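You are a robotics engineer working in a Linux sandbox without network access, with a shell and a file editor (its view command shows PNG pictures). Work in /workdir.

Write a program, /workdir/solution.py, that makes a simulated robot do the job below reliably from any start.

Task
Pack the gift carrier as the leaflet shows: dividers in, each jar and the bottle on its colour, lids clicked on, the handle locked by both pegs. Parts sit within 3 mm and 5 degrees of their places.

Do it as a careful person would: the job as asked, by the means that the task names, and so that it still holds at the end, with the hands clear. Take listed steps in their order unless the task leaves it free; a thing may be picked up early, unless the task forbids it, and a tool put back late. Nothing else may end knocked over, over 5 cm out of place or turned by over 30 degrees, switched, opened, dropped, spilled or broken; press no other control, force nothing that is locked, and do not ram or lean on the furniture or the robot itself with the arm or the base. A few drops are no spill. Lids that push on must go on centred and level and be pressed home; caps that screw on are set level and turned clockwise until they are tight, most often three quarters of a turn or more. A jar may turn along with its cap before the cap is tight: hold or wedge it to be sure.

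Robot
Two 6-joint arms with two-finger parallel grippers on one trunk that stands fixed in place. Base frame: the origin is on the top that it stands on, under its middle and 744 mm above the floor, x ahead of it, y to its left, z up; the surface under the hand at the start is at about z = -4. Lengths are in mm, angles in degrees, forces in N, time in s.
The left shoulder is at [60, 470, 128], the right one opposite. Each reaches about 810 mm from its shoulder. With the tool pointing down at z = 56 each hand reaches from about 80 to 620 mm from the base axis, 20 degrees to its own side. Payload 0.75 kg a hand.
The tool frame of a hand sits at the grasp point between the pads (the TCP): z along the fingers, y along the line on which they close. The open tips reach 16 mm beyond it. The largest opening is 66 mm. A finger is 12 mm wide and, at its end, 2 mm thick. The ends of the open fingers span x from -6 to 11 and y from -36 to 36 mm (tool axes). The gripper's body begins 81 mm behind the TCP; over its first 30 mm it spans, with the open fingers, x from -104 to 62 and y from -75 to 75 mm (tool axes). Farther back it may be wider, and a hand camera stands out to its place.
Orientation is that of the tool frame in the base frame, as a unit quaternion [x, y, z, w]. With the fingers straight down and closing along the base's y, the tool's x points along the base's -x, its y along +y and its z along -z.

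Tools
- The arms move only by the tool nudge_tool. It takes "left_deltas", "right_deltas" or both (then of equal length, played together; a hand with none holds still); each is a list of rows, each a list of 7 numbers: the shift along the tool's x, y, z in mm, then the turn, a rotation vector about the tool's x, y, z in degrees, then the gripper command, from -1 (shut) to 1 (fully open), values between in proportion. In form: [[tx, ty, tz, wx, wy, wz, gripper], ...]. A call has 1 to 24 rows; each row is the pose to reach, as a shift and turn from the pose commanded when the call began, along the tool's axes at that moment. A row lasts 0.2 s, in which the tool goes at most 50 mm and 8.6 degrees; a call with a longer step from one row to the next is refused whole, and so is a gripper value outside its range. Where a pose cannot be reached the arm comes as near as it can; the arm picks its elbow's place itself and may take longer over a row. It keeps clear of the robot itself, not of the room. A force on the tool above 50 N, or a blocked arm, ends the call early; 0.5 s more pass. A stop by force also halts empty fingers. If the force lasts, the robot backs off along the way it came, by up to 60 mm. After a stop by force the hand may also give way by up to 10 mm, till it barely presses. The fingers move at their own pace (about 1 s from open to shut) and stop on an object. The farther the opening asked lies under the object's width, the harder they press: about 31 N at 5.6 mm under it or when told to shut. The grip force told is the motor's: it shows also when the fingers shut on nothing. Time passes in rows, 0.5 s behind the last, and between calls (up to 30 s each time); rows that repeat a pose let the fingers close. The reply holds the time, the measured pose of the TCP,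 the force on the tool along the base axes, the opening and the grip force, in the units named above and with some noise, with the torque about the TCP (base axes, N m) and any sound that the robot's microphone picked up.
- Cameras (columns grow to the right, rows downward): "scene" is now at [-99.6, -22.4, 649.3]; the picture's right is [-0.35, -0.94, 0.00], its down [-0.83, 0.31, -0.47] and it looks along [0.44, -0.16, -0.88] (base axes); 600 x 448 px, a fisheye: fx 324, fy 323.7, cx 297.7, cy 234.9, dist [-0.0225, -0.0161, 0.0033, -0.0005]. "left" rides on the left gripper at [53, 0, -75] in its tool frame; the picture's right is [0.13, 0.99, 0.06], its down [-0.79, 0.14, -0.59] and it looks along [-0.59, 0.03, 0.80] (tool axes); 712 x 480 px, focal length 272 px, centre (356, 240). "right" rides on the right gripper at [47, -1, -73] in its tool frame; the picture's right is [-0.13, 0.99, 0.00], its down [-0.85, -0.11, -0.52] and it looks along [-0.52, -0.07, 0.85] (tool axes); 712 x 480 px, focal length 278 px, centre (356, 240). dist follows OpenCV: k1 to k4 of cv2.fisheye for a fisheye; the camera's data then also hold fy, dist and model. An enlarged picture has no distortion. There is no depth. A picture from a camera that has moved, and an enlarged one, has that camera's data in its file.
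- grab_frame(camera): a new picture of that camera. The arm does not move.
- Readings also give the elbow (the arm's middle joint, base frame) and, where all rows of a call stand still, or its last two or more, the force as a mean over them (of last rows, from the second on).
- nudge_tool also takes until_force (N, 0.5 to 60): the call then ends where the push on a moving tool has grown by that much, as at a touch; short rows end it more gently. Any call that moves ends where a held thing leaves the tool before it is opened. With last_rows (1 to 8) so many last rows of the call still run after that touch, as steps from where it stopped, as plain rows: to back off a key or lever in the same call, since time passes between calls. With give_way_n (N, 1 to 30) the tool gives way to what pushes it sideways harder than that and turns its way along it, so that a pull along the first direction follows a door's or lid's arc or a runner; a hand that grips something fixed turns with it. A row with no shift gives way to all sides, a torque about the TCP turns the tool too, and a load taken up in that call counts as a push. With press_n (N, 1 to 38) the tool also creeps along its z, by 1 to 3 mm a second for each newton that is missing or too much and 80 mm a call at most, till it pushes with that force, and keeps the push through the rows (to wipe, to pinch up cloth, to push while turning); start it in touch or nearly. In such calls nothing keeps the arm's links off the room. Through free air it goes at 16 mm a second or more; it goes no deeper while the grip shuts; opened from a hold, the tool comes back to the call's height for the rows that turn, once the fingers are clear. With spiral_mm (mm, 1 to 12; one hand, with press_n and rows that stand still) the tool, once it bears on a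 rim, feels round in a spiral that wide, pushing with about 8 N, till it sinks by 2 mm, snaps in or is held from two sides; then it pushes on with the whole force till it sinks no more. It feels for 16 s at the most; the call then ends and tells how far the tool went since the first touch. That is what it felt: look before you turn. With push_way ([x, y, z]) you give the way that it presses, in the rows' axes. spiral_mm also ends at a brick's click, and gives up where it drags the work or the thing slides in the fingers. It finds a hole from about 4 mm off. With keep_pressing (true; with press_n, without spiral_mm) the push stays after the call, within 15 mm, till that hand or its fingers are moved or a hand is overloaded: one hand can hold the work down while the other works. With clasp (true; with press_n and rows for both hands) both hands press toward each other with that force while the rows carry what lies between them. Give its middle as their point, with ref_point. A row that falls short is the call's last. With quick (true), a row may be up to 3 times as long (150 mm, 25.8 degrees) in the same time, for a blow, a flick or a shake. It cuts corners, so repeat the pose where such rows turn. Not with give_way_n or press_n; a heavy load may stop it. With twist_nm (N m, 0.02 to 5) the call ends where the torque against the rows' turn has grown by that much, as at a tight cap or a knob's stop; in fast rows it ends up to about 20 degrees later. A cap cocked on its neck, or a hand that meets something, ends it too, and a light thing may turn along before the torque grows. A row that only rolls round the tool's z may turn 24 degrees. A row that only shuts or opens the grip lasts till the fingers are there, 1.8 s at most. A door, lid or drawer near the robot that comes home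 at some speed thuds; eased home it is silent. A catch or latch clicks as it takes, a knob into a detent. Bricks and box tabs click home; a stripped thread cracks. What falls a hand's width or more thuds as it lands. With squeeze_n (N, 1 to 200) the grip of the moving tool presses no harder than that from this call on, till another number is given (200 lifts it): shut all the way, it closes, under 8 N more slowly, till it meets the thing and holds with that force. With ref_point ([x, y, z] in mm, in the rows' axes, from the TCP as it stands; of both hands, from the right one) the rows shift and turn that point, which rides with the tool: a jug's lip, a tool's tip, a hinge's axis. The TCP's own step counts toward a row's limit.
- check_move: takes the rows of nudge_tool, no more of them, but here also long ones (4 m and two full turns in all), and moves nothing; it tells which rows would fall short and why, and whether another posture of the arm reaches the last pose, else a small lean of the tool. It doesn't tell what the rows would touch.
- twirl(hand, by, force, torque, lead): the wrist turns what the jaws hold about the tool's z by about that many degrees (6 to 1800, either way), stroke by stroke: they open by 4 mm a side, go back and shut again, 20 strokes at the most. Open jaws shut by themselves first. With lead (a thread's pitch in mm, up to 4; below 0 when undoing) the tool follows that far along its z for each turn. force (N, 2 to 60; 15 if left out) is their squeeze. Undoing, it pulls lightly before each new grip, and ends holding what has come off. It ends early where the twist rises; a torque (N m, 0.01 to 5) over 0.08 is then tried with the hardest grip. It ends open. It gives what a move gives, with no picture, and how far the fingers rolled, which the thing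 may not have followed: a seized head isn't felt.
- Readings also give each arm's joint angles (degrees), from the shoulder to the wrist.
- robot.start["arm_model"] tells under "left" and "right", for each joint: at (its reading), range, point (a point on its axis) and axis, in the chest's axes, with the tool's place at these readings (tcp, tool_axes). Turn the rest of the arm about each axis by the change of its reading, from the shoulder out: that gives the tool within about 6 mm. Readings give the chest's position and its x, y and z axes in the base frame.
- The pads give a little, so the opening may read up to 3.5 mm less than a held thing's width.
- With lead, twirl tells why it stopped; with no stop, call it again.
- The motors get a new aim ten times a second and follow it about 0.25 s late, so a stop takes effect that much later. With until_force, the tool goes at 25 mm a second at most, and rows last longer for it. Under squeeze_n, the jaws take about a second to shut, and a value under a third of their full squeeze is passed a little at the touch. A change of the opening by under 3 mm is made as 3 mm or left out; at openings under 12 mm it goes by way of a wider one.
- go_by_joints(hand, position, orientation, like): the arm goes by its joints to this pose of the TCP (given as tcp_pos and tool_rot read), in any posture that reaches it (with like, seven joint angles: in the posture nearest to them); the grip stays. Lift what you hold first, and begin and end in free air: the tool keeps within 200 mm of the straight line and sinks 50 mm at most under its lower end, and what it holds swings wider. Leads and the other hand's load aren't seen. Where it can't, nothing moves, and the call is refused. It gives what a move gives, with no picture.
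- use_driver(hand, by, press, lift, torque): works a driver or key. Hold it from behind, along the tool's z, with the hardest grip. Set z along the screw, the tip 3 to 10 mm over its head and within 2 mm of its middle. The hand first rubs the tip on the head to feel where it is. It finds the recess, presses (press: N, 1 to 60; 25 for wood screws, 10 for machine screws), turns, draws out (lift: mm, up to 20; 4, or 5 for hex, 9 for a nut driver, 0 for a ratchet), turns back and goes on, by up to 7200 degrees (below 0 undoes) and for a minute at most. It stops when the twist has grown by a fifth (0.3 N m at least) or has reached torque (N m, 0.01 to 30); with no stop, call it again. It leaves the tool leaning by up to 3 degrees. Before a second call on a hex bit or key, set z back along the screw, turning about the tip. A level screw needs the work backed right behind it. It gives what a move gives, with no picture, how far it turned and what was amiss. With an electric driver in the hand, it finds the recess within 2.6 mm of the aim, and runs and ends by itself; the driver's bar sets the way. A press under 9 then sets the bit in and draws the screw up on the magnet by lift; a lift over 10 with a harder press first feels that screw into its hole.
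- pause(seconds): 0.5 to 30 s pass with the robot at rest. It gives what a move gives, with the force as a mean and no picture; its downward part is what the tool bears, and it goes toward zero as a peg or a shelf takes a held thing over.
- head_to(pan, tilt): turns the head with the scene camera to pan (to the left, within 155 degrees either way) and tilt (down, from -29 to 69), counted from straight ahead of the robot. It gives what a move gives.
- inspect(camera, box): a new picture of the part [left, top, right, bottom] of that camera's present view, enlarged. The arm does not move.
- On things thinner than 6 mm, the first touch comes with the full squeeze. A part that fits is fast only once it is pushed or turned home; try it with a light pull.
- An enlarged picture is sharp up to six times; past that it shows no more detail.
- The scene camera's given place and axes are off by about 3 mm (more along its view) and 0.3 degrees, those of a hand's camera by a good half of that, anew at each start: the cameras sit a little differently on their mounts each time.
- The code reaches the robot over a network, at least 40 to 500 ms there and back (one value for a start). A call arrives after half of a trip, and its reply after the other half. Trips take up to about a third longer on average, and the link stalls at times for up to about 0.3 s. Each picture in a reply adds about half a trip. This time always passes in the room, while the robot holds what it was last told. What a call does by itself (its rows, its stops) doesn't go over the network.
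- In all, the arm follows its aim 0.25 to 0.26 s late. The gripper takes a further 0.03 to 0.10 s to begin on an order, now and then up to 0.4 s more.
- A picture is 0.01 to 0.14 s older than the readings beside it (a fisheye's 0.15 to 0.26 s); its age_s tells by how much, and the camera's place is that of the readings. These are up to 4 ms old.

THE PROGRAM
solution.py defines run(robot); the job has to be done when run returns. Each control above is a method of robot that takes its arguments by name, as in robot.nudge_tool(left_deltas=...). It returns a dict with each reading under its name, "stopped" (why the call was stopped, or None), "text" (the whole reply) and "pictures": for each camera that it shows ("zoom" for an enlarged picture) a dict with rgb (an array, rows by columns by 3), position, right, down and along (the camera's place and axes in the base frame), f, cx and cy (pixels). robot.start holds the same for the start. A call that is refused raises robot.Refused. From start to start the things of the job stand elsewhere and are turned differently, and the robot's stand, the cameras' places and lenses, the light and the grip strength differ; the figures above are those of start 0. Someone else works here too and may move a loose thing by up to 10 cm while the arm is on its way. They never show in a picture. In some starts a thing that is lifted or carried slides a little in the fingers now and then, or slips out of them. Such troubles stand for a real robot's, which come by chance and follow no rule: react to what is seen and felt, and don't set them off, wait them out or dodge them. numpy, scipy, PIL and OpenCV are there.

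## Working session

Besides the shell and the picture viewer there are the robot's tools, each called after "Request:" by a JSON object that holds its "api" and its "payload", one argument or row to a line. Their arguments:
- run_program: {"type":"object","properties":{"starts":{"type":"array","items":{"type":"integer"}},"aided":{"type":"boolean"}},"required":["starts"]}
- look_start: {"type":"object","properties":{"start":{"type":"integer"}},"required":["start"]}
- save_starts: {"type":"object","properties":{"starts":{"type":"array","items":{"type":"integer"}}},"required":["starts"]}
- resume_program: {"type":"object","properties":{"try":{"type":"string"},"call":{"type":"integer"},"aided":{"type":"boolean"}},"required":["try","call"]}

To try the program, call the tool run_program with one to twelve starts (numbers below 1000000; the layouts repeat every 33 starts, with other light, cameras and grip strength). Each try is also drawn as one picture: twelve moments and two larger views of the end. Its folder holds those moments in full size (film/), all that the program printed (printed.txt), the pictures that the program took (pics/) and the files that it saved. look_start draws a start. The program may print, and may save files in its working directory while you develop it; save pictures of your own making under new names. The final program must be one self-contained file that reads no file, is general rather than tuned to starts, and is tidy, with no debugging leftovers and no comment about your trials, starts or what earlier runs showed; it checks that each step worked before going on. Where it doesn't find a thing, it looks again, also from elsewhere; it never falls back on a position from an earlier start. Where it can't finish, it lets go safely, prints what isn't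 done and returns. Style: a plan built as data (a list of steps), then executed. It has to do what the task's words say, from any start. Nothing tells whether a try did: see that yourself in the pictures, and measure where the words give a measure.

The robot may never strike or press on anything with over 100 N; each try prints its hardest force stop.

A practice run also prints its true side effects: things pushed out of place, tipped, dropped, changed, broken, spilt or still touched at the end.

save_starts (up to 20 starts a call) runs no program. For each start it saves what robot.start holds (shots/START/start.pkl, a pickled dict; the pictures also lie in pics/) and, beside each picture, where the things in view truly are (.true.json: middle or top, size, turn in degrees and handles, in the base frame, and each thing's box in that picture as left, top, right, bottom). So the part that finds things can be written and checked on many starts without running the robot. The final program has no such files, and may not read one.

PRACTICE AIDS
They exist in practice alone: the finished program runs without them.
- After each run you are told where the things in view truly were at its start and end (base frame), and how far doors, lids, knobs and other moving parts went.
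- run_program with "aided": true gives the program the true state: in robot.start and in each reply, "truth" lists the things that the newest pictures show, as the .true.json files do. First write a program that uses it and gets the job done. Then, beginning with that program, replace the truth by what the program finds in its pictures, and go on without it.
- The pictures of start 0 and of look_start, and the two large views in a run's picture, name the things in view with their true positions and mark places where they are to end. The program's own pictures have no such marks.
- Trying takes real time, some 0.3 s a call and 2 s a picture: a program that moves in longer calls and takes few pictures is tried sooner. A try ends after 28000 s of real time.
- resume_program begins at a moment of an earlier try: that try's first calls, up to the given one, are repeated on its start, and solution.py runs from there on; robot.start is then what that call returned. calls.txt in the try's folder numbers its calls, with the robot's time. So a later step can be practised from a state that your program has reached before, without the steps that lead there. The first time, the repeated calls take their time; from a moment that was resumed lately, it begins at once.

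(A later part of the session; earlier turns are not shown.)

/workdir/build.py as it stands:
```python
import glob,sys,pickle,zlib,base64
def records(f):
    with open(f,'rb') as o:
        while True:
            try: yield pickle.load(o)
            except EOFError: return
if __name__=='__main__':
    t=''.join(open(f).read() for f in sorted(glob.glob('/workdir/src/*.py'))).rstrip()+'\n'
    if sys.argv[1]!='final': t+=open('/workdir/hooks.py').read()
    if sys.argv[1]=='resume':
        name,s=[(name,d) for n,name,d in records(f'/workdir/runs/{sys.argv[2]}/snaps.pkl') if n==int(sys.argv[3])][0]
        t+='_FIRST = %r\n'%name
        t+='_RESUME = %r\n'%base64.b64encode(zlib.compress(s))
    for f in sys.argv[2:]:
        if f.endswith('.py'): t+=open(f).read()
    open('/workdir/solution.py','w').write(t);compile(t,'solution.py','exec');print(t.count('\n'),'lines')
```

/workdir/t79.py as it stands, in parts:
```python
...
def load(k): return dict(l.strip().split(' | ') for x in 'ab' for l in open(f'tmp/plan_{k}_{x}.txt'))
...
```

```bash
cd /workdir && head -5 runs/056_start305/calls.txt | cut -c1-250; awk '{print}' runs/056_start305/calls.txt | sed -n 255,320p | cut -c1-200; ls runs/056_start305/pics | wc -l; cat chk.py
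```

```text
1 2.7 s go_by_joints
2 5.6 s go_by_joints
3 7.1 s head_to
4 7.5 s grab_frame
5 8.0 s inspect
255 425.7 s inspect
256 426.3 s grab_frame
257 428.4 s nudge_tool
258 430.2 s nudge_tool
259 431.9 s nudge_tool
260 433.2 s nudge_tool
261 434.5 s nudge_tool
262 436.0 s nudge_tool
263 438.3 s nudge_tool
264 438.7 s inspect
265 439.3 s inspect
266 439.9 s grab_frame
267 445.9 s nudge_tool
268 451.6 s nudge_tool
269 453.3 s nudge_tool
270 453.7 s grab_frame
271 454.3 s inspect
272 455.6 s nudge_tool
273 457.0 s nudge_tool
274 458.2 s nudge_tool
275 460.3 s nudge_tool
276 461.4 s nudge_tool
277 462.5 s nudge_tool
278 463.6 s nudge_tool
279 465.3 s nudge_tool
280 467.4 s nudge_tool
281 470.2 s nudge_tool
282 471.4 s go_by_joints
283 474.5 s nudge_tool
284 480.2 s nudge_tool
285 482.1 s nudge_tool
286 483.4 s go_by_joints
287 483.7 s inspect
288 484.4 s inspect
289 484.9 s inspect
290 485.5 s inspect
291 486.1 s inspect
292 486.7 s inspect
293 492.4 s nudge_tool
294 492.9 s grab_frame
295 493.4 s inspect
296 495.6 s nudge_tool
297 497.5 s nudge_tool
298 498.8 s nudge_tool
299 500.3 s nudge_tool
300 502.6 s nudge_tool
301 503.0 s grab_frame
302 507.2 s nudge_tool
303 507.6 s grab_frame
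304 508.2 s inspect
305 509.9 s nudge_tool
306 512.0 s nudge_tool
307 514.0 s nudge_tool
308 516.1 s nudge_tool
309 521.0 s nudge_tool
310 521.4 s inspect
311 522.0 s grab_frame
312 522.5 s inspect
313 524.5 s nudge_tool
314 526.4 s nudge_tool
315 526.8 s inspect
316 527.4 s grab_frame
317 528.0 s inspect
318 530.0 s nudge_tool
319 531.7 s nudge_tool
320 533.2 s nudge_tool
530
# summary of runs: setbacks, final measures, true errors if aided
import sys,re,numpy as np
from build import records
for run in sys.argv[1:]:
    L=open(f'runs/{run}/log.txt').read().split('\n')
    M=[(int(m[1]),m[2],float(m[3]),float(m[4])) for l in L if (m:=re.match(r' *(\d+).*MEASURED ([a-z ]+) (\S+) (\S+) \[',l))]
    if not M: print(run,'nothing');continue
    last=M[-1][0];R={n:r for n,name,k,r in records(f'runs/{run}/replies.pkl')}
    T={}
    for n in range(last-2,last+1):
        for t in R[n].get('truth') or []: T[tuple(t['centre'])]=t
    s=''
    c=[t for t in T.values() if t['name']=='gift carrier']
    if c:
        c=c[0];k=c['size'][0]/238;ins=[t for t in T.values() if np.hypot(*(np.array(t['centre'])-c['centre'])[:2])<135*k]
        P=[t['centre'][:2] for t in ins if 'peg' in t['name']];a=np.radians(c['yaw']);o=np.array(c['centre'][:2])
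        if len(P)==2: d=np.subtract(*P);a=np.arctan2(d[1],d[0]);o=(o+np.mean(P,0))/2
        Rm=np.array([[np.cos(a),np.sin(a)],[-np.sin(a),np.cos(a)]])
        e=[min(np.hypot(*(Rm@(t['centre'][:2]-o)-np.array([x,y])*k)) for x in(-60,0,60) for y in(-30,30)) for t in ins if t['name'].endswith(('jar','bottle'))]
        s='| true jars '+' '.join('%.1f'%x for x in e)+' tilts '+' '.join(t['name'].split()[-1][0]+str(t['tilt']) for t in ins if t['tilt'])
    print(run,'div',' '.join('%.1f'%m[2] for m in M if 'div' in m[1]),'end',' '.join(m[1][0]+'%.1f'%m[2]+('/%.0f'%m[3] if m[3]>1 else '') for m in M if m[0]==last),s,'snaps',sum('snap' in l for l in L),'watches',sum('>watch' in l for l in L))
```

```bash
cd /workdir && cat > meas.py <<'EOF'
import numpy as np, json
def scale(s):
    for cam in ('scene','left','right'):
        T=json.load(open(f'shots/{s}/pics/000_{cam}.true.json'))
        T=T if isinstance(T,list) else T.get('things',T)
        for t in T:
            if t['name']=='gift carrier': return max(t['size'])/238
def report(D):
  for s,(c,dv,js,h,pg) in D.items():
    a=np.radians(c[3]);o=np.array(c[:2],float)
    d=np.subtract(pg[0][:2],pg[1][:2]); a2=np.arctan2(d[1],d[0]); 
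    if np.cos(a2-a)<0: a2+=np.pi
    a2=a+np.clip((a2-a+np.pi)%(2*np.pi)-np.pi,-np.radians(.5),np.radians(.5))
    R=np.array([[np.cos(a2),np.sin(a2)],[-np.sin(a2),np.cos(a2)]])
    o=o+np.clip(np.mean([dv[0][:2],h[:2],np.mean([dv[1][:2],dv[2][:2]],0),np.mean([pg[0][:2],pg[1][:2]],0),c[:2]],0)-o,-.5,.5)
    L=lambda p:R@(np.array(p[:2])-o)
    k2=scale(s)
    e=[min(np.hypot(*(L(j)-np.array([x,y])*k2)) for x in(-60,0,60) for y in(-30,30)) for j in js]
    ed=[np.hypot(*L(dv[0]))]+[min(np.hypot(*(L(p)-np.array([x,0])*k2)) for x in (-30,30)) for p in dv[1:]]
    ep=[min(np.hypot(*(L(p)-np.array([x,0])*k2)) for x in (-117.3,117.3)) for p in pg]
    ang=lambda t:(t-c[3]+45)%90-45
    print(s,'k %.3f'%(k2),'jars',np.round(e,1),'div',np.round(ed,1),[ang(d[3]) for d in dv],'handle %.1f'%np.hypot(*L(h)),ang(h[3]),'dz %.1f'%((h[2]-c[2])/k2),'pegs',np.round(ep,1),[ang(p[3]) for p in pg])
EOF
python3 m56.py; ls runs/056_start305/pics | sed -n 200,270p | tr '\n' ' '; cat mont.py
```

```text
300 k 0.924 jars [0.9 1.  0.9 2.5 0.1 0.2] div [0.4 0.7 0.5] [0, 0, 0] handle 0.6 0 dz 48.7 pegs [0.6 0.8] [0, 0]
301 k 1.000 jars [1.2 1.1 0.9 0.3 0.2 0.2] div [0.1 0.2 0. ] [0, 0, 0] handle 0.1 0 dz 49.0 pegs [0.8 0.9] [0, 0]
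302 k 1.042 jars [0.2 1.4 1.9 0.7 0.7 1.7] div [0.1 1.  0.5] [0, 0, 0] handle 0.9 0 dz 48.9 pegs [1.  0.8] [0, 0]
303 k 0.929 jars [0.7 0.7 0.2 0.4 0.9 0.4] div [0.4 1.6 0.5] [0, 0, 0] handle 0.4 0 dz 49.5 pegs [0.7 1.1] [0, 0]
304 k 0.924 jars [1.3 0.7 0.6 0.3 0.3 0.9] div [0.1 0.5 0.7] [0, 0, 0] handle 0.1 0 dz 48.7 pegs [0.7 0.8] [0, 0]
305 k 1.025 jars [0.1 0.5 0.4 0.8 1.2 1.8] div [0.1 0.7 0.8] [0, 0, 0] handle 0.9 0 dz 49.7 pegs [1.4 1.1] [0, 0]
306 k 1.000 jars [0.8 0.6 0.8 0.8 1.  1.2] div [0.1 0.4 1.2] [0, 0, 0] handle 0.9 0 dz 49.0 pegs [1.2 1.3] [0, 0]
307 k 0.979 jars [0.7 0.3 0.7 0.7 1.1 1. ] div [0.4 0.3 0.7] [0, 0, 1] handle 0.6 0 dz 49.0 pegs [1.2 0.6] [0, 0]
308 k 0.941 jars [0.9 0.9 1.6 0.4 1.9 0.7] div [0.5 0.2 0.9] [0, 0, 0] handle 0.5 0 dz 48.9 pegs [0.4 0.4] [0, 0]
309 k 1.076 jars [2.1 0.7 1.3 0.7 0.6 1. ] div [0.8 1.  1. ] [0, 0, 0] handle 0.7 0 dz 49.3 pegs [1.2 1.6] [0, 0]
310 k 0.992 jars [2.  1.9 0.2 1.4 2.7 0.7] div [0.3 0.3 1.4] [0, 0, 0] handle 0.3 0 dz 48.4 pegs [1.1 0.9] [0, 0]
311 k 0.937 jars [1.6 0.6 1.1 0.2 1.4 1.1] div [0.7 0.6 1. ] [1, 0, 0] handle 0.7 0 dz 49.1 pegs [1.4 1.4] [0, 0]
259_zoom.png 260_zoom.json 260_zoom.png 261_right.json 261_right.png 264_zoom.json 264_zoom.png 265_zoom.json 265_zoom.png 266_right.json 266_right.png 272_zoom.json 272_zoom.png 273_zoom.json 273_zoom.png 274_right.json 274_right.png 277_right.json 277_right.png 283_zoom.json 283_zoom.png 284_zoom.json 284_zoom.png 285_right.json 285_right.png 288_zoom.json 288_zoom.png 289_zoom.json 289_zoom.png 290_right.json 290_right.png 299_zoom.json 299_zoom.png 300_zoom.json 300_zoom.png 301_right.json 301_right.png 306_left.json 306_left.png 307_zoom.json 307_zoom.png 324_zoom.json 324_zoom.png 325_zoom.json 325_zoom.png 326_zoom.json 326_zoom.png 327_zoom.json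 327_zoom.png 328_zoom.json 328_zoom.png 329_zoom.json 329_zoom.png 331_left.json 331_left.png 332_zoom.json 332_zoom.png 338_left.json 338_left.png 341_left.json 341_left.png 342_zoom.json 342_zoom.png 348_zoom.json 348_zoom.png 349_left.json 349_left.png 350_zoom.json 350_zoom.png 353_zoom.json 353_zoom.png import sys,cv2,numpy as np
def mont(files,out,cols=3,scale=1.0,label=True):
    ims=[]
    for f in files:
        im=cv2.imread(f) if isinstance(f,str) else f
        if scale!=1: im=cv2.resize(im,None,fx=scale,fy=scale,interpolation=cv2.INTER_AREA if scale<1 else cv2.INTER_CUBIC)
        if label and isinstance(f,str): cv2.putText(im,f[-40:],(3,12),0,0.4,(0,255,255),1)
        ims.append(im)
    h=max(i.shape[0] for i in ims);w=max(i.shape[1] for i in ims)
    rows=(len(ims)+cols-1)//cols
    M=np.zeros((rows*h,cols*w,3),np.uint8)
    for k,i in enumerate(ims):
        M[(k//cols)*h:(k//cols)*h+i.shape[0],(k%cols)*w:(k%cols)*w+i.shape[1]]=i
    cv2.imwrite(out,M)
if __name__=='__main__':
    mont(sys.argv[4:],sys.argv[1],int(sys.argv[2]),float(sys.argv[3]))
```

```bash
cd /workdir && P=runs/056_start305/pics; python3 mont.py tmp/m.png 3 0.7 $P/299_zoom.png $P/301_right.png $P/306_left.png $P/307_zoom.png $P/331_left.png $P/332_zoom.png; cat $P/306_left.json | head -40
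```

```text
{"position": [294.9, -56.8, 133.7], "right": [0.9145, 0.3956, -0.085], "down": [0.2416, -0.3652, 0.8991], "along": [0.3247, -0.8426, -0.4296], "f": 261.3, "cx": 356.0, "cy": 240.0, "age_s": 0.111}
```

View /workdir/tmp/m.png

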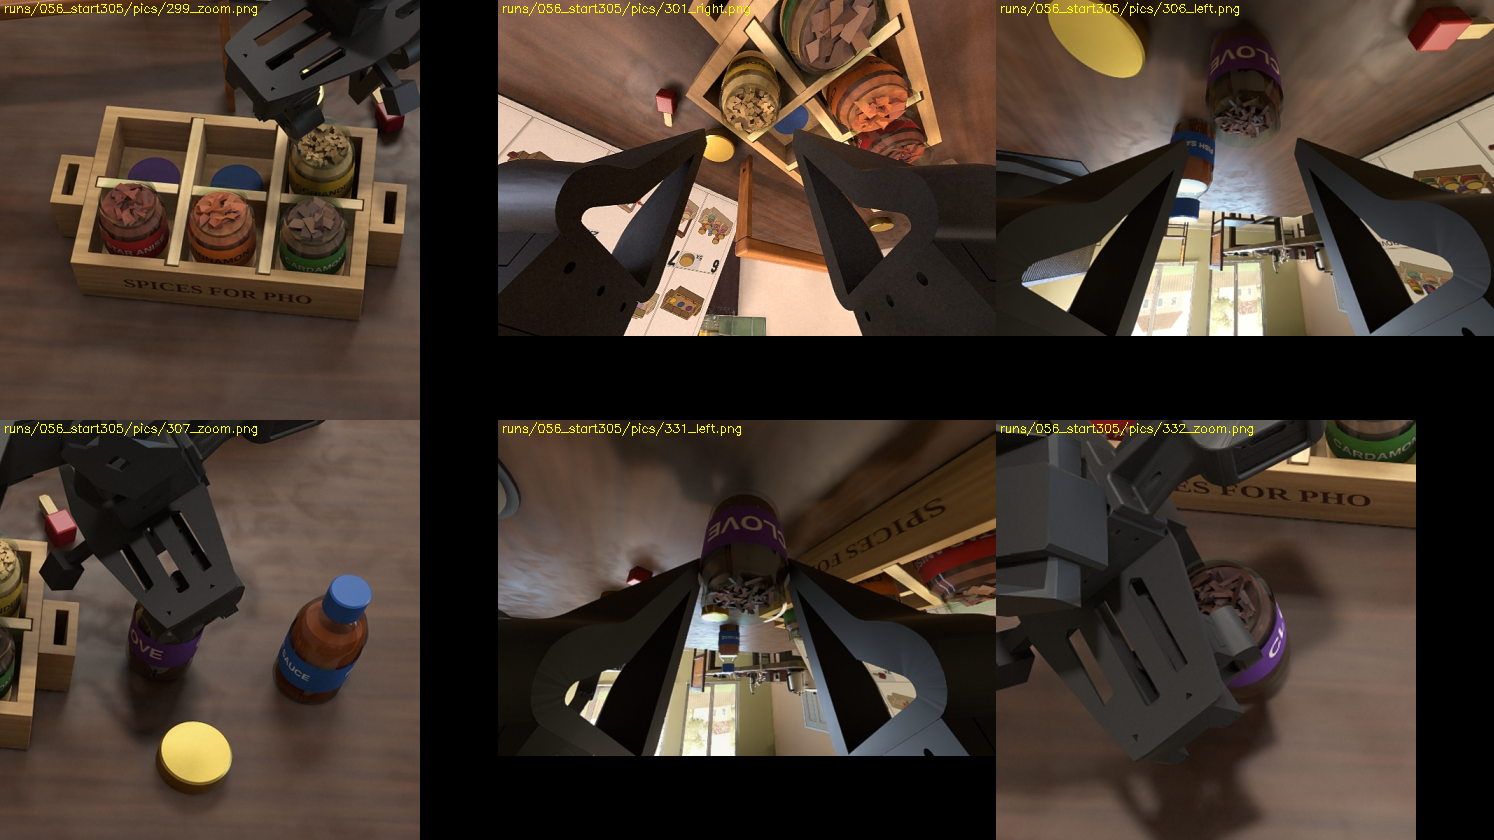

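```bash
cd /workdir && python3 build.py dev
```

```text
2571 lines
```

Request:
{"api": "run_program", "payload": {
  "starts": [305,310],
  "aided": true
}}

```text
start 305: the program ran to its end; ended at 1846 s after 1347 calls; force stops 0; side effects: none; picture: runs/058_start305/film.png
truly, at the start (base frame, mm): gift carrier middle [326.0, 40.0, 20.0], turned -96.0 degrees; long divider middle [365.0, 280.0, 19.0], turned 83.0 degrees; short divider middle [325.0, 285.0, 19.0], turned 83.0 degrees; short divider middle [284.0, 290.0, 19.0], turned 83.0 degrees; star anise jar middle [402.0, -291.0, 30.0], turned -113.0 degrees; cinnamon jar middle [265.0, -323.0, 30.0], turned -89.0 degrees; cardamom jar middle [378.0, -205.0, 30.0], turned -88.0 degrees; clove jar middle [325.0, -141.0, 30.0], turned -160.0 degrees; coriander jar middle [488.0, -257.0, 30.0], turned -90.0 degrees; fish sauce bottle middle [306.0, -237.0, 46.0], turned 7.0 degrees; carrying handle middle [432.0, 155.0, 62.0], turned -83.0 degrees; locking peg middle [135.0, -82.0, 6.0], turned 154.0 degrees; locking peg middle [433.0, -74.0, 6.0], turned -156.0 degrees; jar lid middle [258.0, 384.0, 6.0], turned -100.0 degrees; jar lid middle [241.0, -155.0, 6.0], turned -75.0 degrees; jar lid middle [104.0, -171.0, 6.0], turned -135.0 degrees
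truly, at the end (base frame, mm): gift carrier middle [338.0, 159.0, 20.0], turned -77.0 degrees; long divider middle [339.0, 159.0, 25.0], turned 103.0 degrees; short divider middle [332.0, 188.0, 25.0], turned -167.0 degrees; short divider middle [346.0, 130.0, 25.0], turned -167.0 degrees; star anise jar middle [296.0, 211.0, 40.0], turned -73.0 degrees; cinnamon jar middle [308.0, 150.0, 40.0], turned -77.0 degrees; cardamom jar middle [320.0, 91.0, 40.0], turned -68.0 degrees; clove jar middle [355.0, 226.0, 40.0], turned -80.0 degrees; coriander jar middle [385.0, 112.0, 40.0], turned -66.0 degrees; fish sauce bottle middle [369.0, 165.0, 56.0], turned 155.0 degrees; carrying handle middle [432.0, 155.0, 62.0], turned -83.0 degrees; locking peg middle [135.0, -82.0, 6.0], turned 154.0 degrees; locking peg middle [433.0, -74.0, 6.0], turned -156.0 degrees; jar lid middle [181.0, 204.0, 6.0], turned -125.0 degrees; jar lid middle [241.0, -155.0, 6.0], turned -75.0 degrees; jar lid middle [104.0, -171.0, 6.0], turned -135.0 degrees
jar 3: the right arm was stopped: stopped in row 1 (right hand): the held thing left the tool; the commanded pose is now the measured one
jar 5: the left arm was stopped: stopped in row 17 (left hand): the arm was blocked; the commanded pose is now the measured one
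lid 1: the lid does not go in
lid 1: the lid does not go in
lid 1: the lid does not go in
lid 1: the lid does not go in
lid 1: the lid does not go in
lid 1: the lid does not go in
lid 1: the lid does not go in
lid 1: the lid does not go in
Not done: lid 1, lid 2, lid 3, lid 4, lid 5, check of the cells, handle, peg 1, peg 2, last check
calls 1347 cpu 100

start 310: the program ran to its end; ended at 957 s after 670 calls; force stops 0; side effects: none; picture: runs/058_start310/film.png
truly, at the start (base frame, mm): gift carrier middle [264.0, 17.0, 19.0], turned 96.0 degrees; long divider middle [342.0, 277.0, 18.0], turned 75.0 degrees; short divider middle [304.0, 287.0, 18.0], turned 75.0 degrees; short divider middle [265.0, 297.0, 18.0], turned 75.0 degrees; star anise jar middle [378.0, -193.0, 27.0], turned -102.0 degrees; cinnamon jar middle [275.0, -354.0, 27.0], turned -42.0 degrees; cardamom jar middle [291.0, -155.0, 27.0], turned 140.0 degrees; clove jar middle [484.0, -167.0, 27.0], turned 39.0 degrees; coriander jar middle [461.0, -262.0, 27.0], turned -146.0 degrees; fish sauce bottle middle [355.0, -408.0, 43.0], turned -146.0 degrees; carrying handle middle [384.0, 208.0, 59.0], turned -101.0 degrees; locking peg middle [284.0, 416.0, 5.0], turned 148.0 degrees; locking peg middle [163.0, 389.0, 5.0], turned -3.0 degrees; jar lid middle [94.0, -36.0, 4.0], turned 42.0 degrees; jar lid middle [209.0, -211.0, 4.0], turned -64.0 degrees; jar lid middle [199.0, -287.0, 4.0], turned -37.0 degrees
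truly, at the end (base frame, mm): gift carrier middle [264.0, 16.0, 19.0], turned 96.0 degrees; long divider middle [264.0, 16.0, 24.0], turned 96.0 degrees; short divider middle [261.0, 46.0, 24.0], turned 6.0 degrees; short divider middle [268.0, -14.0, 24.0], turned -174.0 degrees; star anise jar middle [300.0, -41.0, 37.0], turned -88.0 degrees; cinnamon jar middle [294.0, 20.0, 37.0], turned -21.0 degrees; cardamom jar middle [287.0, 81.0, 37.0], turned 146.0 degrees; clove jar middle [242.0, -48.0, 37.0], turned 53.0 degrees; coriander jar middle [228.0, 70.0, 37.0], turned -125.0 degrees; fish sauce bottle middle [235.0, 13.0, 53.0], turned -94.0 degrees; carrying handle middle [264.0, 16.0, 67.0], turned -83.0 degrees; locking peg middle [277.0, -101.0, 24.0], turned -84.0 degrees; locking peg middle [251.0, 133.0, 24.0], turned 96.0 degrees; jar lid middle [294.0, 20.0, 65.0], turned 49.0 degrees; jar lid middle [228.0, 70.0, 65.0], turned -58.0 degrees; jar lid middle [300.0, -41.0, 65.0], turned -32.0 degrees
The carrier is packed and its handle is locked.
calls 670 cpu 86
```

```bash
cd /workdir; grep -n -i -E "blocked|left the tool|does not go in" runs/058_start305/log.txt | cut -c1-200 | head -30; cat lg.py; wc -l src/*.py
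```

```text
582: 244   399    TEXT stopped in row 1 (right hand): the held thing left the tool; the commanded pose is now the measured one
584: 244   399    SETBACK the right arm was stopped: stopped in row 1 (right hand): the held thing left the tool; the commanded pose is now the measured one
710: 328   528    TEXT stops so far: 1 | stopped in row 17 (left hand): the arm was blocked; the commanded pose is now the measured one
712: 328   528    SETBACK the left arm was stopped: stopped in row 17 (left hand): the arm was blocked; the commanded pose is now the measured one
1130: 523   813    SETBACK the lid does not go in
1377: 640   959    SETBACK the lid does not go in
1624: 757  1106    SETBACK the lid does not go in
1873: 875  1250    SETBACK the lid does not go in
2122: 993  1396    SETBACK the lid does not go in
2357:1104  1536    SETBACK the lid does not go in
2602:1220  1682    SETBACK the lid does not go in
2849:1337  1826    SETBACK the lid does not go in
import sys,re
# lg.py run from to [exclude-regex] [width]
r=sys.argv[1];a=int(sys.argv[2]);b=int(sys.argv[3]);ex=sys.argv[4] if len(sys.argv)>4 else 'zzzz';w=int(sys.argv[5]) if len(sys.argv)>5 else 200
for l in open(f'runs/{r}/log.txt'):
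    m=re.match(r' *(\d+) +(\d+) +(.*)',l)
    if not m or not a<=int(m[1])<=b or 'joints allow' in l or re.search(ex,m[3]): continue
    t=re.sub(r' +',' ',m[3]).replace('[ ','[').replace(', ',',')
    if t.startswith(('mv','rel')): t=re.sub(r'-?\d+\.\d\d',lambda x:'%.1f'%float(x[0]),t)
    t=re.sub(r'(?<![\d.])-?0\.0+(?!\d)','0',t);t=re.sub(r'(?<![\d])0\.','.',t)
    print(m[1],t[:w])
   107 src/a_geom.py
   306 src/b_shapes.py
   219 src/c_fit.py
   153 src/c_sweep.py
   142 src/d_kin.py
   172 src/e_arm.py
   396 src/f_scene.py
   297 src/g_ways.py
   439 src/h_hands.py
   212 src/i_job.py
  2443 total
```

View /workdir/runs/058_start305/film.png

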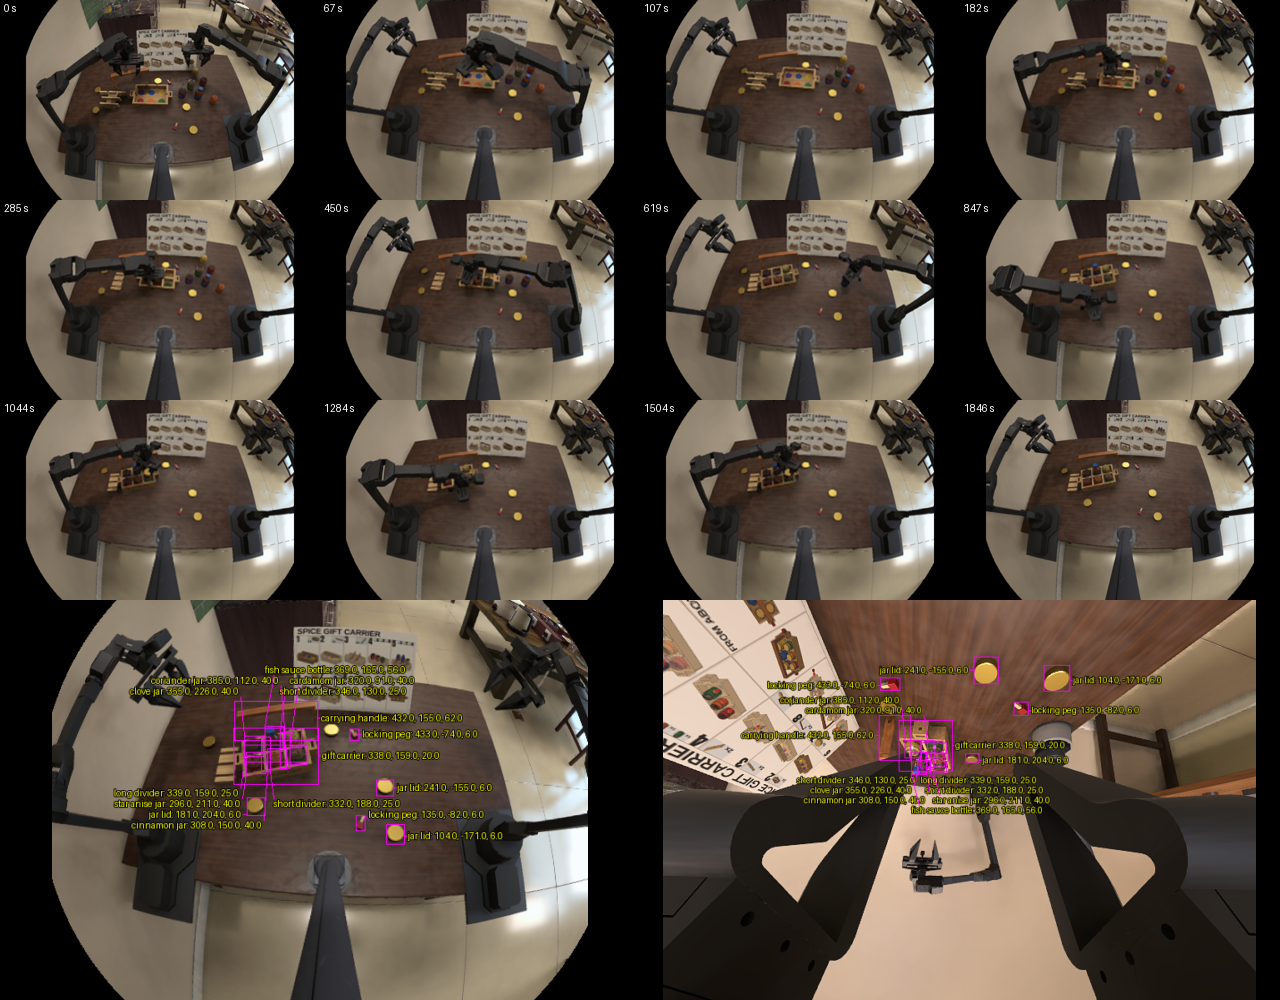

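```bash
cd /workdir && python3 lg.py 058_start305 318 334 zzzz 260; echo ......; python3 lg.py 058_start305 455 523 zzzz 220
```

```text
318 fit [318] jar .73/107 | jar[-.6 .3 .5 0 0 0] tool[0 0 .5 -.2 .3 0]
318 fit [318] jar .73/107 | jar[0 .1 0 0 0 0] tool[0 0 0 -.1 .1 0]
319 fit [318,319] bottle .76/226 | bottle[-.4 .4 .4 0 0 0]
319 fit [318,319] lid .74/161 | lid[-.3 .4 .2 0 0 0]
319 fit [318] peg .72/82 | peg[.3 .6 .1 0 0 -.4]
320 mv 1 [325.6 -133.3 83.7] miss [2.8 2.3 4.7] [-.3 0 .4] gap 56.5
321 mv 1 [325.6 -133.3 83.7] miss [2.1 .3 4.2] [-.7 -.3 .3] gap 56.5
322 mv 1 [325.6 -133.3 83.7] miss [1.4 .8 1.0] [-.3 -.1 .1] gap 56.5
323 mv 1 [325.6 -133.3 83.7] miss [.3 .1 -.2] [-.1 0 .1] gap 56.5
324 mv 5 [325.5 -133.3 54.7] miss [0 -.6 1.1] [-.2 0 .1] gap 56.5
325 mv 1 [325.5 -133.3 54.7] miss [-.2 0 0] [.1 .1 .2] gap 56.5
326 fingers 0 44.1
327 mv 6 [326.0 -133.5 84.4] miss [.1 1.8 -7.6] [.8 .2 .3] gap 44.1
327 >stand_in left
328 TEXT stops so far: 1 | stopped in row 17 (left hand): the arm was blocked; the commanded pose is now the measured one
328 mv 20 [362.8 103.5 110.8] miss [-11.6 -31.8 -10.0] [3.6 3.3 -3.8] gap 44.1
328 SETBACK the left arm was stopped: stopped in row 17 (left hand): the arm was blocked; the commanded pose is now the measured one
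328 >recover
329 TEXT stops so far: 1
330 TEXT stops so far: 1
330 mv 2 [351.2 71.7 105.8] miss [2.2 -4.4 2.8] [-.2 -.1 -.3] gap 44.1
331 TEXT stops so far: 1
331 mv 16 [310.0 325.0 320.0] miss [1.0 -.6 -.1] [-.8 .4 -.4] gap 44.1
332 TEXT stops so far: 1
......
455 fit [455] carrier .82/250 | frame[-.6 .6 -.5 0 0 .1]
455 fit [453,454,455] lid .85/132 | pads[.1 .1 -.1 .2 .7 0]
455 fit [453,454,455] lid .85/132 | pads[.1 .1 -.1 .2 .7 0]
455 fit [453,454,455] lid .85/130 jar .44/185 carrier .85/575 | pads[0 0 .1 -.1 0 0] carrier[0 0 0 0 0 0] tool[0 .1 -.1 0 0 0] jar[-.3 0 0 0 0 0]
455 rel [-2.8 -.8 11.3 .2 .4 -.1] pads [-.1 -.1 -.7 0 3.0 0] fix [.5 .1 -.4 0 -.2 0]
456 TEXT stops so far: 1
456 mv 3 [324.6 94.6 101.3] miss [.9 -.9 2.1] [-.2 -.2 -.1] gap 44.7
457 TEXT stops so far: 1
457 mv 3 [324.8 94.5 95.3] miss [.3 -.2 0] [0 -.1 -.1] gap 44.7
458 TEXT stops so far: 1
458 mv 5 [324.8 94.5 86.3] miss [1.4 -1.9 5.4] [-.6 -.6 -.1] gap 44.7
458 >watch left
459 fit [459] carrier .86/255 | carrier[0 0 0 0 0 0]
461 fit [461] carrier .83/251 | frame[-.5 .7 -.7 0 0 .1]
461 fit [459,460,461] lid .85/131 | pads[.1 -.1 0 -.2 .8 0]
461 fit [459,460,461] lid .85/132 | pads[.1 -.1 0 -.2 .8 0]
461 fit [459,460,461] lid .86/132 jar .45/182 carrier .85/577 | pads[0 .1 0 .2 .1 0] carrier[0 0 0 0 0 0] tool[.2 -.1 .1 0 0 0] jar[-1.1 .7 0 0 0 0]
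461 rel [-1.4 -2.1 11.1 .2 .1 -.2] pads [-.1 -.1 -.7 -.1 3.9 0] fix [.7 -.1 -.3 0 -.2 0]
462 TEXT stops so far: 1
462 mv 3 [323.9 93.4 101.4] miss [1.1 -.9 2.5] [-.2 -.2 .1] gap 44.7
463 TEXT stops so far: 1
463 mv 3 [323.8 93.8 95.4] miss [0 -.3 .4] [-.1 0 .1] gap 44.7
464 TEXT stops so far: 1
464 mv 5 [323.8 93.8 86.4] miss [.8 -1.5 5.3] [-.6 -.4 -.2] gap 44.7
464 >watch left
465 fit [465] carrier .86/251 | carrier[0 0 0 0 0 0]
467 fit [467] carrier .81/248 | frame[-.5 .4 -.6 0 0 0]
467 fit [465,466,467] lid .84/130 | pads[0 .1 -.1 .3 .8 0]
467 fit [465,466,467] lid .84/130 | pads[0 0 -.1 .4 .8 0]
467 fit [465,466,467] lid .84/130 jar .48/179 carrier .84/567 | pads[0 -.1 .1 -.1 -.1 0] carrier[0 0 0 0 0 0] tool[-.1 .2 -.1 0 .1 .1] jar[-.6 -.2 0 0 0 0]
467 rel [-1.2 -.7 11.1 .5 .2 -.3] pads [-.1 -.1 -.7 .1 4.6 0] fix [.6 .1 -.4 .1 -.1 .1]
468 TEXT stops so far: 1
468 mv 3 [324.1 93.0 101.4] miss [.8 .2 .4] [-.3 0 -.1] gap 44.7
469 TEXT stops so far: 1
469 mv 3 [323.6 93.6 95.4] miss [.3 -.7 .4] [0 -.1 -.2] gap 44.7
470 TEXT stops so far: 1
470 mv 1 [323.6 93.6 95.4] miss [0 -.2 -.3] [-.1 -.1 .1] gap 44.7
471 TEXT stops so far: 1
471 mv 5 [323.7 93.6 86.4] miss [0 -.3 5.4] [-.3 -.2 0] gap 44.7
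471 >watch left
472 fit [472] carrier .85/250 | carrier[0 .1 0 0 0 0]
474 fit [474] carrier .81/246 | frame[-.5 .6 -.6 0 0 .1]
474 fit [472,473,474] lid .84/132 | pads[0 -.1 .1 -.2 .5 0]
474 fit [472,473,474] lid .83/132 | pads[0 -.1 .1 -.2 .5 0]
474 fit [472,473,474] lid .83/133 jar .48/173 carrier .83/565 | pads[0 .1 -.1 0 .1 0] carrier[0 0 0 0 0 0] tool[0 -.1 .1 0 0 0] jar[-.6 -.3 0 0 0 0]
474 rel [.4 .5 11.1 .1 -.1 0] pads [0 -.1 -.7 0 5.2 0] fix [.6 0 -.3 .1 -.1 .1]
475 TEXT stops so far: 1
475 mv 3 [324.4 92.5 101.4] miss [.1 -.1 2.4] [-.3 -.1 .1] gap 44.7
476 TEXT stops so far: 1
476 mv 3 [325.4 93.5 95.4] miss [-.8 .3 .6] [.2 .1 0] gap 44.7
477 TEXT stops so far: 1
477 mv 1 [325.4 93.5 95.4] miss [.4 .3 -.2] [0 .1 -.1] gap 44.7
478 TEXT stops so far: 1
478 mv 5 [325.4 93.5 86.4] miss [1.8 -1.6 5.4] [-.7 -.4 -.2] gap 44.7
478 >watch left
479 fit [479] carrier .85/254 | carrier[0 -.1 0 0 0 0]
481 fit [481] carrier .82/251 | frame[-.5 .5 -.7 0 0 0]
481 fit [479,480,481] lid .85/130 | pads[0 0 0 .1 .9 0]
481 fit [479,480,481] lid .85/130 | pads[0 0 0 .1 .9 0]
481 fit [479,480,481] lid .85/131 jar .47/186 carrier .84/572 | pads[0 0 0 0 0 0] carrier[0 0 0 0 0 0] tool[-.1 0 0 0 0 -.1] jar[.5 .2 0 0 0 0]
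481 rel [-2.5 -3.0 11.2 .5 .2 -.2] pads [0 -.1 -.8 .1 6.1 0] fix [.5 -.1 -.4 .1 -.1 0]
482 TEXT stops so far: 1
482 mv 3 [324.1 93.1 101.4] miss [1.3 -.7 1.8] [-.2 0 0] gap 44.7
483 TEXT stops so far: 1
483 mv 3 [324.0 94.0 95.4] miss [-.5 .3 -1.7] [0 .1 0] gap 44.7
484 TEXT stops so far: 1
484 mv 1 [324.0 94.0 95.4] miss [.3 -.2 1.2] [-.1 -.1 0] gap 44.7
485 TEXT stops so far: 1
485 mv 1 [324.0 94.0 95.4] miss [.4 -.4 .1] [0 -.1 -.1] gap 44.7
486 TEXT stops so far: 1
486 mv 5 [324.0 94.0 86.4] miss [2.5 -2.3 5.2] [-.5 -.6 0] gap 44.7
486 >watch left
487 fit [487] carrier .85/249 | carrier[0 0 0 0 0 0]
489 fit [489] carrier .82/248 | frame[-.4 .6 -.7 0 0 0]
489 fit [487,488,489] lid .85/131 | pads[-.1 0 0 .1 1.0 0]
489 fit [487,488,489] lid .85/131 | pads[-.1 0 0 0 1.0 0]
489 fit [487,488,489] lid .85/130 jar .47/185 carrier .83/562 | pads[0 0 0 0 0 0] carrier[0 0 0 0 0 0] tool[-.1 0 0 0 0 .1] jar[-.2 -.2 0 0 0 0]
489 rel [-2.3 -2.1 11.1 .3 -.1 -.1] pads [-.1 -.1 -.7 .1 7.1 0] fix [.5 -.1 -.4 .1 -.1 .1]
490 TEXT stops so far: 1
490 mv 3 [324.0 93.1 101.4] miss [.8 1.0 -.9] [0 .1 .2] gap 44.7
491 TEXT stops so far: 1
491 mv 2 [323.9 93.2 95.4] miss [1.2 .1 .9] [-.1 -.1 .1] gap 44.7
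492 TEXT stops so far: 1
492 mv 1 [323.9 93.2 95.4] miss [.6 .2 .1] [-.1 .1 .1] gap 44.7
493 TEXT stops so far: 1
493 mv 1 [323.9 93.2 95.4] miss [.4 .4 .1] [-.1 .1 .1] gap 44.7
494 TEXT stops so far: 1
494 mv 5 [323.9 93.2 86.4] miss [1.7 -1.5 5.5] [-.8 -.5 -.1] gap 44.7
494 >watch left
495 fit [495] carrier .85/247 | carrier[0 .1 0 0 0 0]
497 fit [497] carrier .81/246 | frame[-.4 .7 -.8 0 0 .1]
497 fit [495,496,497] lid .85/127 | pads[0 0 -.1 .2 1.0 0]
497 fit [495,496,497] lid .85/127 | pads[0 0 -.1 .2 1.0 0]
497 fit [495,496,497] lid .85/127 jar .47/186 carrier .83/559 | pads[0 0 0 0 0 0] carrier[0 0 0 0 0 0] tool[0 0 -.1 0 -.1 0] jar[0 -.1 0 0 0 0]
497 rel [-2.2 -1.4 11.3 .4 .2 -.1] pads [0 -.1 -.8 .2 8.2 0] fix [.4 -.1 -.5 0 -.2 .1]
498 TEXT stops so far: 1
498 mv 3 [323.8 93.1 101.4] miss [-.5 -.6 .5] [-.1 0 -.1] gap 44.7
499 TEXT stops so far: 1
499 mv 3 [324.2 93.2 95.4] miss [-.6 .4 -1.4] [.1 .1 0] gap 44.7
500 TEXT stops so far: 1
500 mv 1 [324.2 93.2 95.4] miss [-.1 -.3 -.3] [0 0 0] gap 44.7
501 TEXT stops so far: 1
501 mv 5 [324.2 93.2 86.4] miss [.8 -2.3 5.6] [-.6 -.4 0] gap 44.7
501 >watch left
502 fit [502] carrier .85/247 | carrier[0 -.1 0 0 0 0]
504 fit [504] carrier .81/245 | frame[-.6 .5 -.7 0 0 .1]
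504 fit [502,503,504] lid .85/126 | pads[0 -.1 0 -.1 .5 0]
504 fit [502,503,504] lid .85/126 | pads[0 -.1 0 -.1 .5 0]
504 fit [502,503,504] lid .85/126 jar .45/183 carrier .83/555 | pads[0 0 0 .2 0 0] carrier[0 0 0 0 0 0] tool[.1 0 .1 0 0 0] jar[.2 .1 0 0 0 0]
504 rel [-2.8 -1.0 11.3 .2 .3 -.1] pads [-.1 -.1 -.8 .3 8.7 0] fix [.6 -.1 -.5 0 -.2 .1]
505 TEXT stops so far: 1
505 mv 3 [323.7 93.3 101.4] miss [.5 -.6 1.1] [-.2 .1 .2] gap 44.7
506 TEXT stops so far: 1
506 mv 3 [324.6 93.9 95.4] miss [0 -1.1 .7] [-.1 -.1 -.1] gap 44.7
507 TEXT stops so far: 1
507 mv 1 [324.6 93.9 95.4] miss [-1.3 .4 -2.0] [.1 .2 -.1] gap 44.7
508 TEXT stops so far: 1
508 mv 1 [324.6 93.9 95.4] miss [.4 -.7 1.9] [.1 .1 .1] gap 44.7
509 TEXT stops so far: 1
509 mv 1 [324.6 93.9 95.4] miss [1.2 -.9 2.2] [-.1 -.2 .2] gap 44.7
510 TEXT stops so far: 1
510 mv 6 [324.7 93.9 86.4] miss [1.1 -.9 5.4] [-.3 -.4 .1] gap 44.7
510 >watch left
511 fit [511] carrier .84/247 | carrier[0 .1 0 0 0 0]
513 fit [513] carrier .80/246 | frame[-.5 .6 -.8 0 0 .1]
513 fit [511,512,513] lid .86/126 | pads[0 0 0 .1 .7 0]
513 fit [511,512,513] lid .86/125 | pads[0 0 -.1 .1 .7 0]
513 fit [511,512,513] lid .86/125 jar .47/182 carrier .83/559 | pads[0 0 .1 -.1 0 0] carrier[0 0 0 0 0 0] tool[.1 .1 0 0 0 0] jar[-.1 -.3 0 0 0 0]
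513 rel [-.9 -1.9 11.1 .2 0 -.1] pads [-.1 -.1 -.7 .4 9.4 0] fix [.6 0 -.5 .1 -.2 .1]
514 TEXT stops so far: 1
514 mv 3 [323.7 93.4 101.4] miss [0 .1 -.8] [-.1 .3 .2] gap 44.7
515 TEXT stops so far: 1
515 mv 2 [324.5 92.8 95.4] miss [-.8 .9 -1.6] [.1 0 .1] gap 44.7
516 TEXT stops so far: 1
516 mv 1 [324.5 92.8 95.4] miss [0 1.2 -1.6] [.3 0 0] gap 44.7
517 TEXT stops so far: 1
517 mv 1 [324.5 92.8 95.4] miss [.9 0 .7] [0 -.1 .2] gap 44.7
518 TEXT stops so far: 1
518 mv 1 [324.5 92.8 95.4] miss [.2 .5 -.9] [.2 0 -.1] gap 44.7
519 TEXT stops so far: 1
519 mv 5 [324.5 92.8 86.4] miss [1.0 -.8 5.4] [-.5 -.5 -.1] gap 44.7
519 >watch left
520 fit [520] carrier .84/246 | carrier[0 -.1 0 0 0 0]
522 fit [522] carrier .80/244 | frame[-.5 .5 -.8 0 0 .1]
522 fit [520,521,522] lid .86/125 | pads[-.1 0 .1 0 .6 0]
522 fit [520,521,522] lid .85/125 | pads[-.1 0 .1 0 .6 0]
522 fit [520,521,522] lid .86/125 jar .42/186 carrier .82/553 | pads[.1 0 -.1 0 .1 0] carrier[0 0 0 0 0 0] tool[-.1 0 .1 0 0 0] jar[-.1 0 0 0 0 0]
522 rel [-2.1 -1.8 11.2 .1 .1 -.2] pads [-.1 -.1 -.7 .3 10.1 0] fix [.5 0 -.4 .1 -.2 .1]
523 TEXT stops so far: 1
523 mv 3 [323.7 93.3 101.4] miss [-.3 -.3 -.3] [0 .1 .1] gap 44.7
523 SETBACK the lid does not go in
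523 >recover
```

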